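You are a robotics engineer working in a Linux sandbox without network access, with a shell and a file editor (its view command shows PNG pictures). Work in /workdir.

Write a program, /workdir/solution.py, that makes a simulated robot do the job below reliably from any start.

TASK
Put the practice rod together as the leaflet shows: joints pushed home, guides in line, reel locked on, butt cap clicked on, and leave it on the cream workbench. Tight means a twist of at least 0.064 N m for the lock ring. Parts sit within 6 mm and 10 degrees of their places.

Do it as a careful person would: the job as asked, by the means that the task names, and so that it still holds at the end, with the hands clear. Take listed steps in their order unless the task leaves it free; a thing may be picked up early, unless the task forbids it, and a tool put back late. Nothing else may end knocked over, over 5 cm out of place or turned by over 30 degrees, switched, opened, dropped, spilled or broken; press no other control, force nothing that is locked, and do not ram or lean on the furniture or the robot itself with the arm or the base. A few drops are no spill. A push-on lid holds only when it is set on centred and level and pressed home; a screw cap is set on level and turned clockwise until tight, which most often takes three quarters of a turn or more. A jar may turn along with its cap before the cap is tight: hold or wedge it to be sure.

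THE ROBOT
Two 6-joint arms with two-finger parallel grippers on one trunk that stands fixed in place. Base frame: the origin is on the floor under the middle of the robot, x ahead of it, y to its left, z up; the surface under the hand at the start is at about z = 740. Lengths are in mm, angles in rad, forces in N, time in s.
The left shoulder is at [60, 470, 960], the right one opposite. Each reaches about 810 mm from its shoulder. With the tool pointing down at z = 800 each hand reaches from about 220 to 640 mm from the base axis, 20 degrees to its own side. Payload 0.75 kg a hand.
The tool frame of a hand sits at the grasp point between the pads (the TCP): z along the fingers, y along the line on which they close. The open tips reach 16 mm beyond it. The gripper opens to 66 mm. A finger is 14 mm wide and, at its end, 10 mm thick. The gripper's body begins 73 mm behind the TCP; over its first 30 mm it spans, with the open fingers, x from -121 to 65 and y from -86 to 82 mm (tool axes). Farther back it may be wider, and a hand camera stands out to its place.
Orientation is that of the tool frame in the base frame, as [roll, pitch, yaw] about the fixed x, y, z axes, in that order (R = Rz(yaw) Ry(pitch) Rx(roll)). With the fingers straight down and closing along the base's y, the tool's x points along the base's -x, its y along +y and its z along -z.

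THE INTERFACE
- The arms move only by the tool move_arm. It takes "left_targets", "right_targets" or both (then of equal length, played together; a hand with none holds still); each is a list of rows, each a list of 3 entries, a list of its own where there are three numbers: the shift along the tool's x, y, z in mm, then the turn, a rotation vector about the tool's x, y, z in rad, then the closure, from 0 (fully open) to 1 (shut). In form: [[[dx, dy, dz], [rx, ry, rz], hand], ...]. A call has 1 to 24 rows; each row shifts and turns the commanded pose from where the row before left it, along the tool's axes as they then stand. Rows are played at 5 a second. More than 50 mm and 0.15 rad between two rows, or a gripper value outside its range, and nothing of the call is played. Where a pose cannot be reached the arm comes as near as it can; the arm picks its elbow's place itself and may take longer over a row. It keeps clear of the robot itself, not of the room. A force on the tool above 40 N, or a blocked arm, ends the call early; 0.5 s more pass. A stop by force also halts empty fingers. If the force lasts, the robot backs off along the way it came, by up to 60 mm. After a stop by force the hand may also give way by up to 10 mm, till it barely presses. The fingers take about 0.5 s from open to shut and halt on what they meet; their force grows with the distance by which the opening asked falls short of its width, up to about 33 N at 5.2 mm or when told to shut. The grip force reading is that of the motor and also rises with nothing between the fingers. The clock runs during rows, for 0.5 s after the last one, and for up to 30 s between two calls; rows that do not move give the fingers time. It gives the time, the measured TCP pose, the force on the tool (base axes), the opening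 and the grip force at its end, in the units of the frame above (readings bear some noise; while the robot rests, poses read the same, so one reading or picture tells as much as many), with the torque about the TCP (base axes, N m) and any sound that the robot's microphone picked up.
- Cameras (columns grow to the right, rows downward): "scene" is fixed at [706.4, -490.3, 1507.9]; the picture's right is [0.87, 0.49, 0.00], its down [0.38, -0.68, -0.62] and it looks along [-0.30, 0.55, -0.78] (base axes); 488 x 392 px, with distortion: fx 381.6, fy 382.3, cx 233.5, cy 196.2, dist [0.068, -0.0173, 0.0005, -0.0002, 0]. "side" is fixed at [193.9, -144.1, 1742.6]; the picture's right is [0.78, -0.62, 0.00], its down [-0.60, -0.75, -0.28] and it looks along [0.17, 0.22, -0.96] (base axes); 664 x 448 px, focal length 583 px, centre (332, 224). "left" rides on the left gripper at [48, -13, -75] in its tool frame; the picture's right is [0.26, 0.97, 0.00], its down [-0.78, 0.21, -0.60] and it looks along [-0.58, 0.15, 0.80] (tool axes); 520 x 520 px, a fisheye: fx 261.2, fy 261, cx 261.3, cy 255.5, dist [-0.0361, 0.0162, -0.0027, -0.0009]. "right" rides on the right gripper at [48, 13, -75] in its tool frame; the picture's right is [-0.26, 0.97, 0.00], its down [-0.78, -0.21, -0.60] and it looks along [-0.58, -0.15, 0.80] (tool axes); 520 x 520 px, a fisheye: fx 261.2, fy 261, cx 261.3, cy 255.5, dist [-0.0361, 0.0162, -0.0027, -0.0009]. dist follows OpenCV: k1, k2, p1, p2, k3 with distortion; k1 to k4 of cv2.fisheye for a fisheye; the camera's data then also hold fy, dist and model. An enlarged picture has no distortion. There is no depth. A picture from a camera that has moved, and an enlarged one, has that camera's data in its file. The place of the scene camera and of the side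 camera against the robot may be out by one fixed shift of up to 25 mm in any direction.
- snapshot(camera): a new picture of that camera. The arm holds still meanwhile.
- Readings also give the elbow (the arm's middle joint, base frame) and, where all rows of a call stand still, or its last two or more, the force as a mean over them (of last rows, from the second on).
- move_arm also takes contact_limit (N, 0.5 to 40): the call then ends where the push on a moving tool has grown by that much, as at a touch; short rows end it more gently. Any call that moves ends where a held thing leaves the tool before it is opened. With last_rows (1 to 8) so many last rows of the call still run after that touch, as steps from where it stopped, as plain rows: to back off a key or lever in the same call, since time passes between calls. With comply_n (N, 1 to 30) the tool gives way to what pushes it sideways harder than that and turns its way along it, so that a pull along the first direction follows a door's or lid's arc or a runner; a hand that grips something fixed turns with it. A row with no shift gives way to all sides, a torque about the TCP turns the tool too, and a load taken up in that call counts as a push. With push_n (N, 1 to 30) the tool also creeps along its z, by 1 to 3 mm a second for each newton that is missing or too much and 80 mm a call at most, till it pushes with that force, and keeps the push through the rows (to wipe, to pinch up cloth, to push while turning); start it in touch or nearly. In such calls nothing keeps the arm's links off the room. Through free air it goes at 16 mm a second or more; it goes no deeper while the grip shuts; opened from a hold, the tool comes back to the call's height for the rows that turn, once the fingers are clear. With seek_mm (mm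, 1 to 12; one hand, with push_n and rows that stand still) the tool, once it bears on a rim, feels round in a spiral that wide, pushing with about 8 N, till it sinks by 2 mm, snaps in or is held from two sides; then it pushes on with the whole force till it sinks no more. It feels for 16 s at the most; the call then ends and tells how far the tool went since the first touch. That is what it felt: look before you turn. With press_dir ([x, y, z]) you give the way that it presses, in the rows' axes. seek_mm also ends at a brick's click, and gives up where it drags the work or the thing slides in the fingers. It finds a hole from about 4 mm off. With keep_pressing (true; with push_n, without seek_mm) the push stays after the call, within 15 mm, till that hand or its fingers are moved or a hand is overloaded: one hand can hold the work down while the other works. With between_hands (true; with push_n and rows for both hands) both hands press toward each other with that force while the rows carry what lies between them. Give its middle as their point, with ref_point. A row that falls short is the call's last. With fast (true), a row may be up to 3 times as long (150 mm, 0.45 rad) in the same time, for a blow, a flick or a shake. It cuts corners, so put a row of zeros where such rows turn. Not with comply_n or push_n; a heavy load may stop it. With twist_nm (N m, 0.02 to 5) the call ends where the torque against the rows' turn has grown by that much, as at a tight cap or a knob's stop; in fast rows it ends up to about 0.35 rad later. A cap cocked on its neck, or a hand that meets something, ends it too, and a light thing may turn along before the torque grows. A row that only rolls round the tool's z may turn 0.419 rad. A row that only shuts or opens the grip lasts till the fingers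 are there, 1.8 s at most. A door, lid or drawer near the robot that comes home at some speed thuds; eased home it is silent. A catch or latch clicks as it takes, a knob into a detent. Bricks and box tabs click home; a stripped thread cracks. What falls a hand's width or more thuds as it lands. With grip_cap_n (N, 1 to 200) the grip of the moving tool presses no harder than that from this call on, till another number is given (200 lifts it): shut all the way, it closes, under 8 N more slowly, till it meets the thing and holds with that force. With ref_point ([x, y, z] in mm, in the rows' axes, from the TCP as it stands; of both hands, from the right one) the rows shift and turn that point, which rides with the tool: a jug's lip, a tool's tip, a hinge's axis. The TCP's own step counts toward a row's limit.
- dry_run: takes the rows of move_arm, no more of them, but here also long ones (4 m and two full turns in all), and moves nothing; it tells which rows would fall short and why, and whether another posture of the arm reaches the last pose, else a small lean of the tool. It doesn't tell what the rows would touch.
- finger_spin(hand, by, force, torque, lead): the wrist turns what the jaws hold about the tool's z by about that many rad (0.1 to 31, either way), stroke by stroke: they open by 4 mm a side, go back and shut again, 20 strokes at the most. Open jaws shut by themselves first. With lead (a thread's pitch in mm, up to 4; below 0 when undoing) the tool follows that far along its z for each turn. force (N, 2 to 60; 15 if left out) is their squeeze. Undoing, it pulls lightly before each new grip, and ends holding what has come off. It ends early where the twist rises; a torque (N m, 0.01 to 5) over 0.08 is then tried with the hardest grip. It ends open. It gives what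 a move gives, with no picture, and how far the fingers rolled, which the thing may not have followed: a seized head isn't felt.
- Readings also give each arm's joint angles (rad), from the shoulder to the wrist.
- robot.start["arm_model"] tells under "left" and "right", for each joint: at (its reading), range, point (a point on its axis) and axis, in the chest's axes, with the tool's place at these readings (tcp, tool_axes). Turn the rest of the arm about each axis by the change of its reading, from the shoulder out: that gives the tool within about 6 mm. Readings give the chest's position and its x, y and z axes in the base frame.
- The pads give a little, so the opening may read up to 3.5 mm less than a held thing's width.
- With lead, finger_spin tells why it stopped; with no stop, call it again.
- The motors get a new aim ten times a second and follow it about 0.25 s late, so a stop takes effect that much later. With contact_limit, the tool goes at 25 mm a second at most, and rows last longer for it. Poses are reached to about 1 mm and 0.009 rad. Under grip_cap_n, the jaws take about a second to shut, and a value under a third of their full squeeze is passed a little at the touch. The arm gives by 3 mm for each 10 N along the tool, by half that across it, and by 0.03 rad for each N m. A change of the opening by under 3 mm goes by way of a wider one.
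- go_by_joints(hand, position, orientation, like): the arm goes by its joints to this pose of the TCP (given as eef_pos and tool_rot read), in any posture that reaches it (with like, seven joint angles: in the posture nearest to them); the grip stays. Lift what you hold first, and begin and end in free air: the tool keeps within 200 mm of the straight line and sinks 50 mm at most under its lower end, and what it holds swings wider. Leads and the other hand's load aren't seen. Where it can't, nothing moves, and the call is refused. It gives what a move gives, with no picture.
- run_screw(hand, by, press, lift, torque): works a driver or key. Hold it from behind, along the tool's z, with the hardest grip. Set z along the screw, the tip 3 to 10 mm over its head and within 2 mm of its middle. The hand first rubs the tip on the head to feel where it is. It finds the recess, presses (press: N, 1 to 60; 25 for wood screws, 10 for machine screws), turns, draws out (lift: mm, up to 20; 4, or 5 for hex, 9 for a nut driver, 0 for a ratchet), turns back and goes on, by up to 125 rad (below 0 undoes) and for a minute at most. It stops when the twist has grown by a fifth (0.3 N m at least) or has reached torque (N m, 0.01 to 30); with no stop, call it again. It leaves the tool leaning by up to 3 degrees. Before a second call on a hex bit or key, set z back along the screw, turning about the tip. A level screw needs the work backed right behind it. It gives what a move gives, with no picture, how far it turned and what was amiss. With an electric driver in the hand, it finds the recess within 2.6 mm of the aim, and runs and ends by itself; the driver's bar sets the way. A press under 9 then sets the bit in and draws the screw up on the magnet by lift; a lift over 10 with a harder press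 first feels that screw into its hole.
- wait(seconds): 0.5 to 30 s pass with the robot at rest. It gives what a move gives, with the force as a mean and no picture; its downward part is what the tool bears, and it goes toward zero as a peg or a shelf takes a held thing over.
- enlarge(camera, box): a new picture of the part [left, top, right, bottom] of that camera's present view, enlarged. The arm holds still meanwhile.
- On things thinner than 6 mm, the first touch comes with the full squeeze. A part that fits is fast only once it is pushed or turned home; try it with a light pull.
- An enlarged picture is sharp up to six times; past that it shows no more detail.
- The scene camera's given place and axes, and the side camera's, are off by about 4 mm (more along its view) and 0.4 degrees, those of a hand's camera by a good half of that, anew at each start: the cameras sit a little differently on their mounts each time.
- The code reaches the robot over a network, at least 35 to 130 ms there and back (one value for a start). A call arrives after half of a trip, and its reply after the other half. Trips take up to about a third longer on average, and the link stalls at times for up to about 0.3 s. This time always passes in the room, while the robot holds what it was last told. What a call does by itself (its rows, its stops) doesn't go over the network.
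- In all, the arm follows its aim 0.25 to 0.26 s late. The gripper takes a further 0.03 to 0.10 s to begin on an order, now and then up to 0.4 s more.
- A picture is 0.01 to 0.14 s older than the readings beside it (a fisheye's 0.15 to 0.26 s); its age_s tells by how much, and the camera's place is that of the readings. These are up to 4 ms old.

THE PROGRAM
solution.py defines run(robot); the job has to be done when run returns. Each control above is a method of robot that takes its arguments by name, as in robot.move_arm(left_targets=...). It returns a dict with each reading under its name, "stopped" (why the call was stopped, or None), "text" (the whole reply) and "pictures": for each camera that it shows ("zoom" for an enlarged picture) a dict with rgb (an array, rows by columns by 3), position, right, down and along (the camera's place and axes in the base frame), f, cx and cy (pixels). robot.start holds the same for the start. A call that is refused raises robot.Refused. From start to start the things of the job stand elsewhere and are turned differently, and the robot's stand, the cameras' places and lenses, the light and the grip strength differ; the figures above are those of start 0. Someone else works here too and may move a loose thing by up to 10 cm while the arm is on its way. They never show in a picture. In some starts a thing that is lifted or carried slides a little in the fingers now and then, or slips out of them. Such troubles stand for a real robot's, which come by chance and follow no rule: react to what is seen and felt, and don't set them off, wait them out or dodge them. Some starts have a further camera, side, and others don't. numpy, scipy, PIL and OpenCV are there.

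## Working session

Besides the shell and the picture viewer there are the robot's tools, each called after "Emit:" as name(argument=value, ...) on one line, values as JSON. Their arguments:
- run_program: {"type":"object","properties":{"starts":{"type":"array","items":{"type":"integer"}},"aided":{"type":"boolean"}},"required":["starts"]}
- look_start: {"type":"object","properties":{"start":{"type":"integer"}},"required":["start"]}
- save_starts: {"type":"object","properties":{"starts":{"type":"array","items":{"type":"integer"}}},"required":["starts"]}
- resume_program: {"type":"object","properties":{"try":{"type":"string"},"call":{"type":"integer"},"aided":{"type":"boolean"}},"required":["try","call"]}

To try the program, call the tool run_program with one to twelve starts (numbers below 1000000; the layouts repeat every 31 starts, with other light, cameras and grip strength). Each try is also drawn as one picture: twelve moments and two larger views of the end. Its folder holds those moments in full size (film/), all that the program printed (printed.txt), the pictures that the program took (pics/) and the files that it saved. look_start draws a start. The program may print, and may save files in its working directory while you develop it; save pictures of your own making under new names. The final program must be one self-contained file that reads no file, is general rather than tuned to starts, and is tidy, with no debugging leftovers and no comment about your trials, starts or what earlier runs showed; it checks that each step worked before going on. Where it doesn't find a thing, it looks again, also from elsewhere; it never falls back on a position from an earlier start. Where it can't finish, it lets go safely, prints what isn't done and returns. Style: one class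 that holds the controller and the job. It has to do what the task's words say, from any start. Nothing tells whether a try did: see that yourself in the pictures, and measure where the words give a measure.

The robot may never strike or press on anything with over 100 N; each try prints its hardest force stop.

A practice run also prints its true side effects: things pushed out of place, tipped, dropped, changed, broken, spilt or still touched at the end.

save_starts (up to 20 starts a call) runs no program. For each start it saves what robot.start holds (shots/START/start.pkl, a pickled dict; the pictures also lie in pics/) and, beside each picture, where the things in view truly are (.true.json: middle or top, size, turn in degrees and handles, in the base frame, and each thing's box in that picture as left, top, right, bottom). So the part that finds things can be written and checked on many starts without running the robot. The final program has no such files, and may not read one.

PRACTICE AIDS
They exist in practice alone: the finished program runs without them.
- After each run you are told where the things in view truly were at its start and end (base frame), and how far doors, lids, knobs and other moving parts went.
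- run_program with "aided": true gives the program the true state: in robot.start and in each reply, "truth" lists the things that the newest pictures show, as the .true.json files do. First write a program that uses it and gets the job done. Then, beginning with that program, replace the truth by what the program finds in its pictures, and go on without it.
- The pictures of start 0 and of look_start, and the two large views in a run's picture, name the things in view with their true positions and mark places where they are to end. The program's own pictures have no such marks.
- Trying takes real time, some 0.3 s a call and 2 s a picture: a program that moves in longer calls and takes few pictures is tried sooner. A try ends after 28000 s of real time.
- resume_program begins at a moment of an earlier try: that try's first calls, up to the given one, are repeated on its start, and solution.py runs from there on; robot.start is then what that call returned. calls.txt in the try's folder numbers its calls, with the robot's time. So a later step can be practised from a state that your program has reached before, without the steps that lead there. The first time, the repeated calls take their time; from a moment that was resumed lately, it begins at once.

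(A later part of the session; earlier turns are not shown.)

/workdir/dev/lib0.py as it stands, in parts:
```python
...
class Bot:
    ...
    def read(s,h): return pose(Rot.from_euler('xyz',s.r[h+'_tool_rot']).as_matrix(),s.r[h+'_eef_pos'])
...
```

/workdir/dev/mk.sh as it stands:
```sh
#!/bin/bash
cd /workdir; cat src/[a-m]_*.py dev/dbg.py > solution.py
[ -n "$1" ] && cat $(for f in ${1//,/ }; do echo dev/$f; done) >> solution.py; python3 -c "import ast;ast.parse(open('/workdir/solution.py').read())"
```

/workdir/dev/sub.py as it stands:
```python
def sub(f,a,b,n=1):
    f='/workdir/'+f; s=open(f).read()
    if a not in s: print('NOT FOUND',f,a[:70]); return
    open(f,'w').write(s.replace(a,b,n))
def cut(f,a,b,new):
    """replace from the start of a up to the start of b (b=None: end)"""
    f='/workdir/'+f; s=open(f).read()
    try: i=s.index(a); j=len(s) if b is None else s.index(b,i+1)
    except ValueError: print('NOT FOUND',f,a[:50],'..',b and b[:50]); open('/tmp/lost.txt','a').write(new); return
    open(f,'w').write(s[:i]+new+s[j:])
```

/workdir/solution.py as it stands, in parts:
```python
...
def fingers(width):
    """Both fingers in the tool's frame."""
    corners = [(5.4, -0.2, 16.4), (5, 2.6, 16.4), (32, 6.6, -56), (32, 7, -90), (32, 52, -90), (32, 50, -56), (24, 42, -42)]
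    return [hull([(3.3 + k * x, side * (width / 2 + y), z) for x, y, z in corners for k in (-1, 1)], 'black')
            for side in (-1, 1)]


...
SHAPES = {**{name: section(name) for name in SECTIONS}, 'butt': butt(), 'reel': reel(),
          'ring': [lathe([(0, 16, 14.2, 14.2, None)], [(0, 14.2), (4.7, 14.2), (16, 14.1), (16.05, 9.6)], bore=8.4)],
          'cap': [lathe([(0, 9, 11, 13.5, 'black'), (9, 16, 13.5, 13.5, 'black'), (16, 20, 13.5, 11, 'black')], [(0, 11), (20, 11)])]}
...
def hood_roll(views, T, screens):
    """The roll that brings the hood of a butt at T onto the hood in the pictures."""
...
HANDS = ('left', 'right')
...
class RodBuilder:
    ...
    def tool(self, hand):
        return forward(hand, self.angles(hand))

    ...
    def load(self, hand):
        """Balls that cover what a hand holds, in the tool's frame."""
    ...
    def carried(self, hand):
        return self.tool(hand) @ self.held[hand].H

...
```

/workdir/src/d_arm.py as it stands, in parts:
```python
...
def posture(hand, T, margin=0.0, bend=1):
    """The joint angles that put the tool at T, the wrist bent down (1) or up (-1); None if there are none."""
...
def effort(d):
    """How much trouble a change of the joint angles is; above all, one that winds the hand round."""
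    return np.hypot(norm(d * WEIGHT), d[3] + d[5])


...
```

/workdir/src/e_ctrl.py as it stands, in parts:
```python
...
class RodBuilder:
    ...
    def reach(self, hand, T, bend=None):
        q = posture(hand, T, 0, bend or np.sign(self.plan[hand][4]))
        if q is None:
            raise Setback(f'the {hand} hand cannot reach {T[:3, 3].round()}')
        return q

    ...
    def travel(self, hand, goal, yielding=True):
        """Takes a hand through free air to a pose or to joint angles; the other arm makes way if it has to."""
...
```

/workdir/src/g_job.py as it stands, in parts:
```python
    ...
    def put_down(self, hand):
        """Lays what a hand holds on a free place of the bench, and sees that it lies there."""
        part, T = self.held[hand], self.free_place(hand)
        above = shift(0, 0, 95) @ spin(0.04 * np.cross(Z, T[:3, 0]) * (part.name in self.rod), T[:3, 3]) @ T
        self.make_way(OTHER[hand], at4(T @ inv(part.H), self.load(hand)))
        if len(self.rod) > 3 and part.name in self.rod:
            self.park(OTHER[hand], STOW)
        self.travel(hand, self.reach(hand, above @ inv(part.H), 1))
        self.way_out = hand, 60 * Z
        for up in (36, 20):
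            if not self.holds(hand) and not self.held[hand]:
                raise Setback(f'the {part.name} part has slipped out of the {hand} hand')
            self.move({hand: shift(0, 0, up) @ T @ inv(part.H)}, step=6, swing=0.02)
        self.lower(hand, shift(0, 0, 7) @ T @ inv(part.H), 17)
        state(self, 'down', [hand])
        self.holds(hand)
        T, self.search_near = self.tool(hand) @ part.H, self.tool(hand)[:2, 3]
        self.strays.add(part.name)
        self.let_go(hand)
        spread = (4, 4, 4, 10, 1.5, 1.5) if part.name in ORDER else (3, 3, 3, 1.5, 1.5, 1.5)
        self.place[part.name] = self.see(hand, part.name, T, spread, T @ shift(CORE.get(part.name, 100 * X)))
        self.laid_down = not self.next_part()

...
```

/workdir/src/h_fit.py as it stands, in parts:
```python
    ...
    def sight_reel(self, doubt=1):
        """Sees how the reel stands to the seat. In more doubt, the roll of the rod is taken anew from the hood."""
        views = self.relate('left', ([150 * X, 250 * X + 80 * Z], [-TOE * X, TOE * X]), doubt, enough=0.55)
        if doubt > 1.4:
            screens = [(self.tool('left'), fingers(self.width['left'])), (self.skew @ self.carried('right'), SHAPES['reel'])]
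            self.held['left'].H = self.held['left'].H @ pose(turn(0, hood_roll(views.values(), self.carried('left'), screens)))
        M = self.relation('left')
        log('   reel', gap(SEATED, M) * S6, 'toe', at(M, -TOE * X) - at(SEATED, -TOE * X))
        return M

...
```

```bash
cd /workdir/dev; cat > /tmp/ed.py <<'E'
from sub import *
sub('src/g_job.py',"""        self.travel(hand, self.reach(hand, above @ inv(part.H), 1))
""","""        ends = [self.reach(hand, above @ inv(part.H), 1)]
        flipped = [posture(hand, P @ inv(part.H), 0.15, -1) for P in (above, T)]
        ends += flipped[:all(q is not None for q in flipped)]
        self.travel(hand, min(ends, key=lambda q: effort(q - self.plan[hand]) - np.sign(q[4]) + self.dice.normal(0, self.failures)))
""")
E
PYTHONPATH=. python3 /tmp/ed.py; ./mk.sh; sed -n 60,200p fake.py; nproc; cd ..; awk '$1>895 && $1<935' runs/047_start105/log.txt | grep -vE "lower|dot" | cut -c1-200 | head -20;  awk '$1>660 && $1<692' runs/047_start112/log.txt | grep -vE "lower|dot|relate" | cut -c1-200 | tail -8
```

```text
        if norm(project(view,P)-view.c).max()<225 and norm(P-view.T[:3,3]).max()<560 and not any(hides(f,s.mount[hand][:3,3],at(inv(s.tool(hand)),P)).any() for f in fingers(55)): return T
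    R.spot=spot
    def see(s,hand,name,T,*a,**k):
        if name not in s.place and not any(p and p.name in s.rod and name in s.rod for p in s.held.values()): G.W[name]=T
        return T
    R.see=see
    def holds(s,h,rolled=0):
        if G.r.random()<TROUBLE:
            p=s.held[h]; name=s.rod[-1] if p.name in s.rod else p.name; c=np.clip(s.tool(h)[:2,3]+G.r.normal(0,50,2),(G.edge+70,-400),(560,400))
            yaw=G.r.uniform(-3,3) if len(s.load(h))<25 else G.r.choice([-1.57,1.57])+G.r.normal(0,.2)
            L=lying(name); G.W[name]=pose(turn(2,yaw),(*c,740+(L[0] if name in FITTINGS else 12 if name=='butt' else 5)))@L[1][G.r.integers(2)*(name in ORDER)]
            log('DROP',name,c,yaw); s.held[h]=None; s.search_near=s.tool(h)[:2,3]; return False
        return True
    R.holds=holds
    R.relate=lambda *a,**k:{h:None for h in HANDS}
    globals()['find_dot']=lambda *a:np.zeros(2)
    _l=log
    globals()['log']=lambda *a,view=None,**k:_l(*a)
    _i=R.__init__; _n=R.note
    def init(s,r): _i(s,r); s.lag={h:np.zeros((2,6)) for h in HANDS}
    def note(s,r): _n(s,r); s.clicks+=1
    R.__init__=init; R.note=note
    R.sight_ring=lambda s,d=1:inv(s.skew)@s.carried('left')@s.fitted['ring']
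    _t=R.turn_ring
    def tr(s,by):
        f=_t(s,by)
        if s.fitted['ring'][0,3]<=LOCKED: f.twist,f.along=.15,.2
        return f
    R.turn_ring=tr
stub()
import io,contextlib,re
for n in map(int,sys.argv[1:]):
    if os.path.exists('log.txt'): os.remove('log.txt')
    f=Fake(n%31); t=time.time(); G.W,G.edge=world(n%31); G.r=np.random.default_rng(n); o=io.StringIO()
    with contextlib.redirect_stdout(o): run(f)
    L=open('log.txt').read().split('\n'); os.system(f'cp log.txt /tmp/fake{n}.txt')
    print(n,o.getvalue().strip()[:150].replace('The rod is put together and lies on the bench.','ok'),'sim %.0f cpu %.0f'%(f.t,time.time()-t),'st',' '.join('%.0f'%float(l.split()[2]) for l in L if ' stage ' in l),
      'look',sum(' lookout ' in l for l in L),'picks',*['%s%s:%s'%(l.split()[2][0],l.split()[3],l.split('cost ')[1].split('.')[0]) for l in L if ' PICK ' in l and (l.split()[3] not in SECTIONS or float(l.split('cost ')[1].split()[0])>30)],
      'free',*[re.search(r'\((-?\d+)',l).group(1) for l in L if 'free place' in l],*['\n   '+l[:150] for l in L if 'SETBACK' in l or 'DROP' in l],flush=True)
2
 895.1  SOUND snap ['heard: snap']
 895.1  pushed left p [ 403.27  -26.19 1188.65] lag [  9.15 -29.07  10.78 -20.11 -10.84   6.48] F [4.5, -17.2, 8.1] w 7.60 32.90  
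 895.1  pushed right p [ 410.6   -12.45 1095.32] lag [  3.37 -47.72   0.42  -2.52   5.77  -1.24] F [5.9, 14.1, -11.1] w 17.90 32.80  
 896.1  relate [0.94 1.   1.   0.91] [85, 21, 23, 98] [0.91 0.96 0.96]
 896.1     joint [-24.7   -0.34  -0.75] [-0.5  -1.77  0.59]
 904.7  DONE butt 459
 904.7  OVER left butt 135.00 315.00
 904.7  stage 1.75 [-0.05  0.12  0.55  0.51  0.66 -0.06 -0.21] [-0.5   0.83  1.03  1.79 -1.59 -1.11] [ 1.15  0.56  1.78  0.63 -1.25  2.51]
 904.7  travel right 2 [ 39. 105.  34.  49.]
 910.6     residual right [-0.45  0.04 -1.93 -0.44  0.23  0.14]
 910.6 [184] hold right butt 0.94 0.25 272 at [68.57  1.17  2.44] off [-0.73 -0.32  2.59] dir [-0.96  0.01 -0.27] g 161.34 w 17.90
 910.6  NO WAY [ 18.56 107.75  28.33 153.8 ]
 910.6  SETBACK 1 there is no free way for the left hand travel < hand_over < step < attempt
 910.6 [185] hold right butt 0.93 0.26 271 at [68.5   1.1   2.53] off [-0.72 -0.34  2.64] dir [-0.96  0.01 -0.26] g 163.75 w 17.90
 910.6  OVER left butt 135.00 315.00
 910.6  stage 2.03 [-0.55  0.01  0.82  0.26  0.4  -0.06 -0.43] [-0.53  0.68  1.23  1.78 -1.5  -1.15] [ 1.22  0.47  1.82  0.81 -1.24  2.45]
 910.6  travel left 2 [ 18. 108.  84.  72.]
 672.1  travel left 2 [74. 59. 72. 48.]
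 677.4     residual left [ 1.42 -1.15 -0.84  0.11 -0.29 -0.14]
 677.4 [133] hold left white 0.99 0.37 70 at [161.07   0.13   0.03] off [-0.    0.14  0.  ] dir [0.97 0.   0.25] g -168.71 w 8.00
 677.4  travel right 3 [71. 34. 24. 38.]
 686.3     residual right [-2.4   0.1   1.54  0.66 -0.14  0.38]
 686.3 [134] hold right butt 0.99 0.44 250 at [68.44  3.13  1.26] off [-0.58  0.23  3.32] dir [-0.99 -0.02 -0.17] g 107.68 w 17.90
 689.1     joint [16.04 -3.42 -1.71] [-20.91  -2.26   0.76]
 689.1  SETBACK 1 the right hand cannot reach [ 410.   50. 1070.] reach < line_up < join < step < attempt
```

```bash
cd /workdir/dev; sed -i "s/    globals()\['find_dot'\]=lambda \*a:np.zeros(2)/    globals()['find_dot']=lambda *a:np.zeros(2); globals()['hood_roll']=lambda *a:0./" fake.py; cat > t_h3.py <<'E'
import pickle,sys,glob,re,time,os
os.environ['OMP_NUM_THREADS']='1'
exec(open('/workdir/solution.py').read())
def log(*a,**k): print(*[('%.2f'%x if isinstance(x,(float,np.floating)) else x) for x in a])
for r,i in (('99',184),('99',186)):
    vs={}
    for h,j in zip(HANDS,(i,i+1)):
        d=pickle.load(open(f'/workdir/runs/047_start{r}/d{j:03d}.pkl','rb')); v=Bag(**d); v.rgb=v.rgb.astype(np.float32); v.maps={}; vs[h]=v
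    d=vs['left']
    t=time.time(); hood_roll(vs.values(),d.fitT,[(d.tools['left'],fingers(23)),(d.more[0],SHAPES['reel'])]); print(time.time()-t)
E
python3 t_h3.py; (python3 fake.py 2 7 > /tmp/f1.txt 2>&1 &) ; TROUBLE=0.03 python3 fake.py 10 > /tmp/f2.txt 2>&1; sleep 100; cat /tmp/f1.txt /tmp/f2.txt
```

```text
   hood 0.24 0.14 -14.53
1.1142520904541016
   hood 0.41 0.14 -9.26
1.10023832321167
2 ok sim 699 cpu 105 st 2 2 1 2 1 3 1 5 4 4 5 2 2 6 1 10 look 2 picks rbutt:0 rreel:0 rring:21 rcap:0 free -33
7 ok sim 715 cpu 109 st 2 2 1 2 1 3 1 4 3 4 6 2 1 5 2 11 look 5 picks rbutt:0 rreel:10 rring:0 rcap:0 free -112
10 ok sim 723 cpu 126 st 2 2 0 2 1 4 1 3 4 5 5 2 2 4 6 2 10 look 8 picks rbutt:0 rreel:0 rring:27 rcap:0 free -100 
    435.2  SETBACK 1 there is no free way for the left hand travel < hand_over < step < attempt
```

```bash
cd /workdir/dev; cat > /tmp/ed.py <<'E'
from sub import *
sub('src/h_fit.py',"""            screens = [(self.tool('left'), fingers(self.width['left'])), (self.skew @ self.carried('right'), SHAPES['reel'])]
""","""            left, (tool, jaws) = self.screens()
            screens = [left, (self.skew @ tool, jaws), (self.skew @ self.carried('right'), SHAPES['reel'])]
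""")
E
PYTHONPATH=. python3 /tmp/ed.py; ./mk.sh; cat > t_h3.py <<'E'
import pickle,sys,glob,re,time,os
os.environ['OMP_NUM_THREADS']='1'
exec(open('/workdir/solution.py').read())
def log(*a,**k): print(*[('%.2f'%x if isinstance(x,(float,np.floating)) else x) for x in a])
for r,i in (('99',184),('99',186)):
    vs={}
    for h,j in zip(HANDS,(i,i+1)):
        d=pickle.load(open(f'/workdir/runs/047_start{r}/d{j:03d}.pkl','rb')); v=Bag(**d); v.rgb=v.rgb.astype(np.float32); v.maps={}; vs[h]=v
    d=vs['left']; S=d.fitT@inv(vs['right'].more[0]); vs['right'].T=S@vs['right'].T
    t=time.time(); hood_roll(vs.values(),d.fitT,[(d.tools['left'],fingers(23)),(S@d.tools['right'],fingers(61)),(d.more[0],SHAPES['reel'])]); print(time.time()-t)
E
python3 t_h3.py; python3 fake.py 5
```

```text
   hood 0.48 0.06 -12.69
0.7799696922302246
   hood 0.46 0.13 -11.70
0.7330145835876465
5 ok sim 715 cpu 99 st 2 2 1 2 1 2 1 4 3 5 5 2 2 7 2 11 look 2 picks rbutt:25 rreel:26 rring:0 rcap:0 free -75
```

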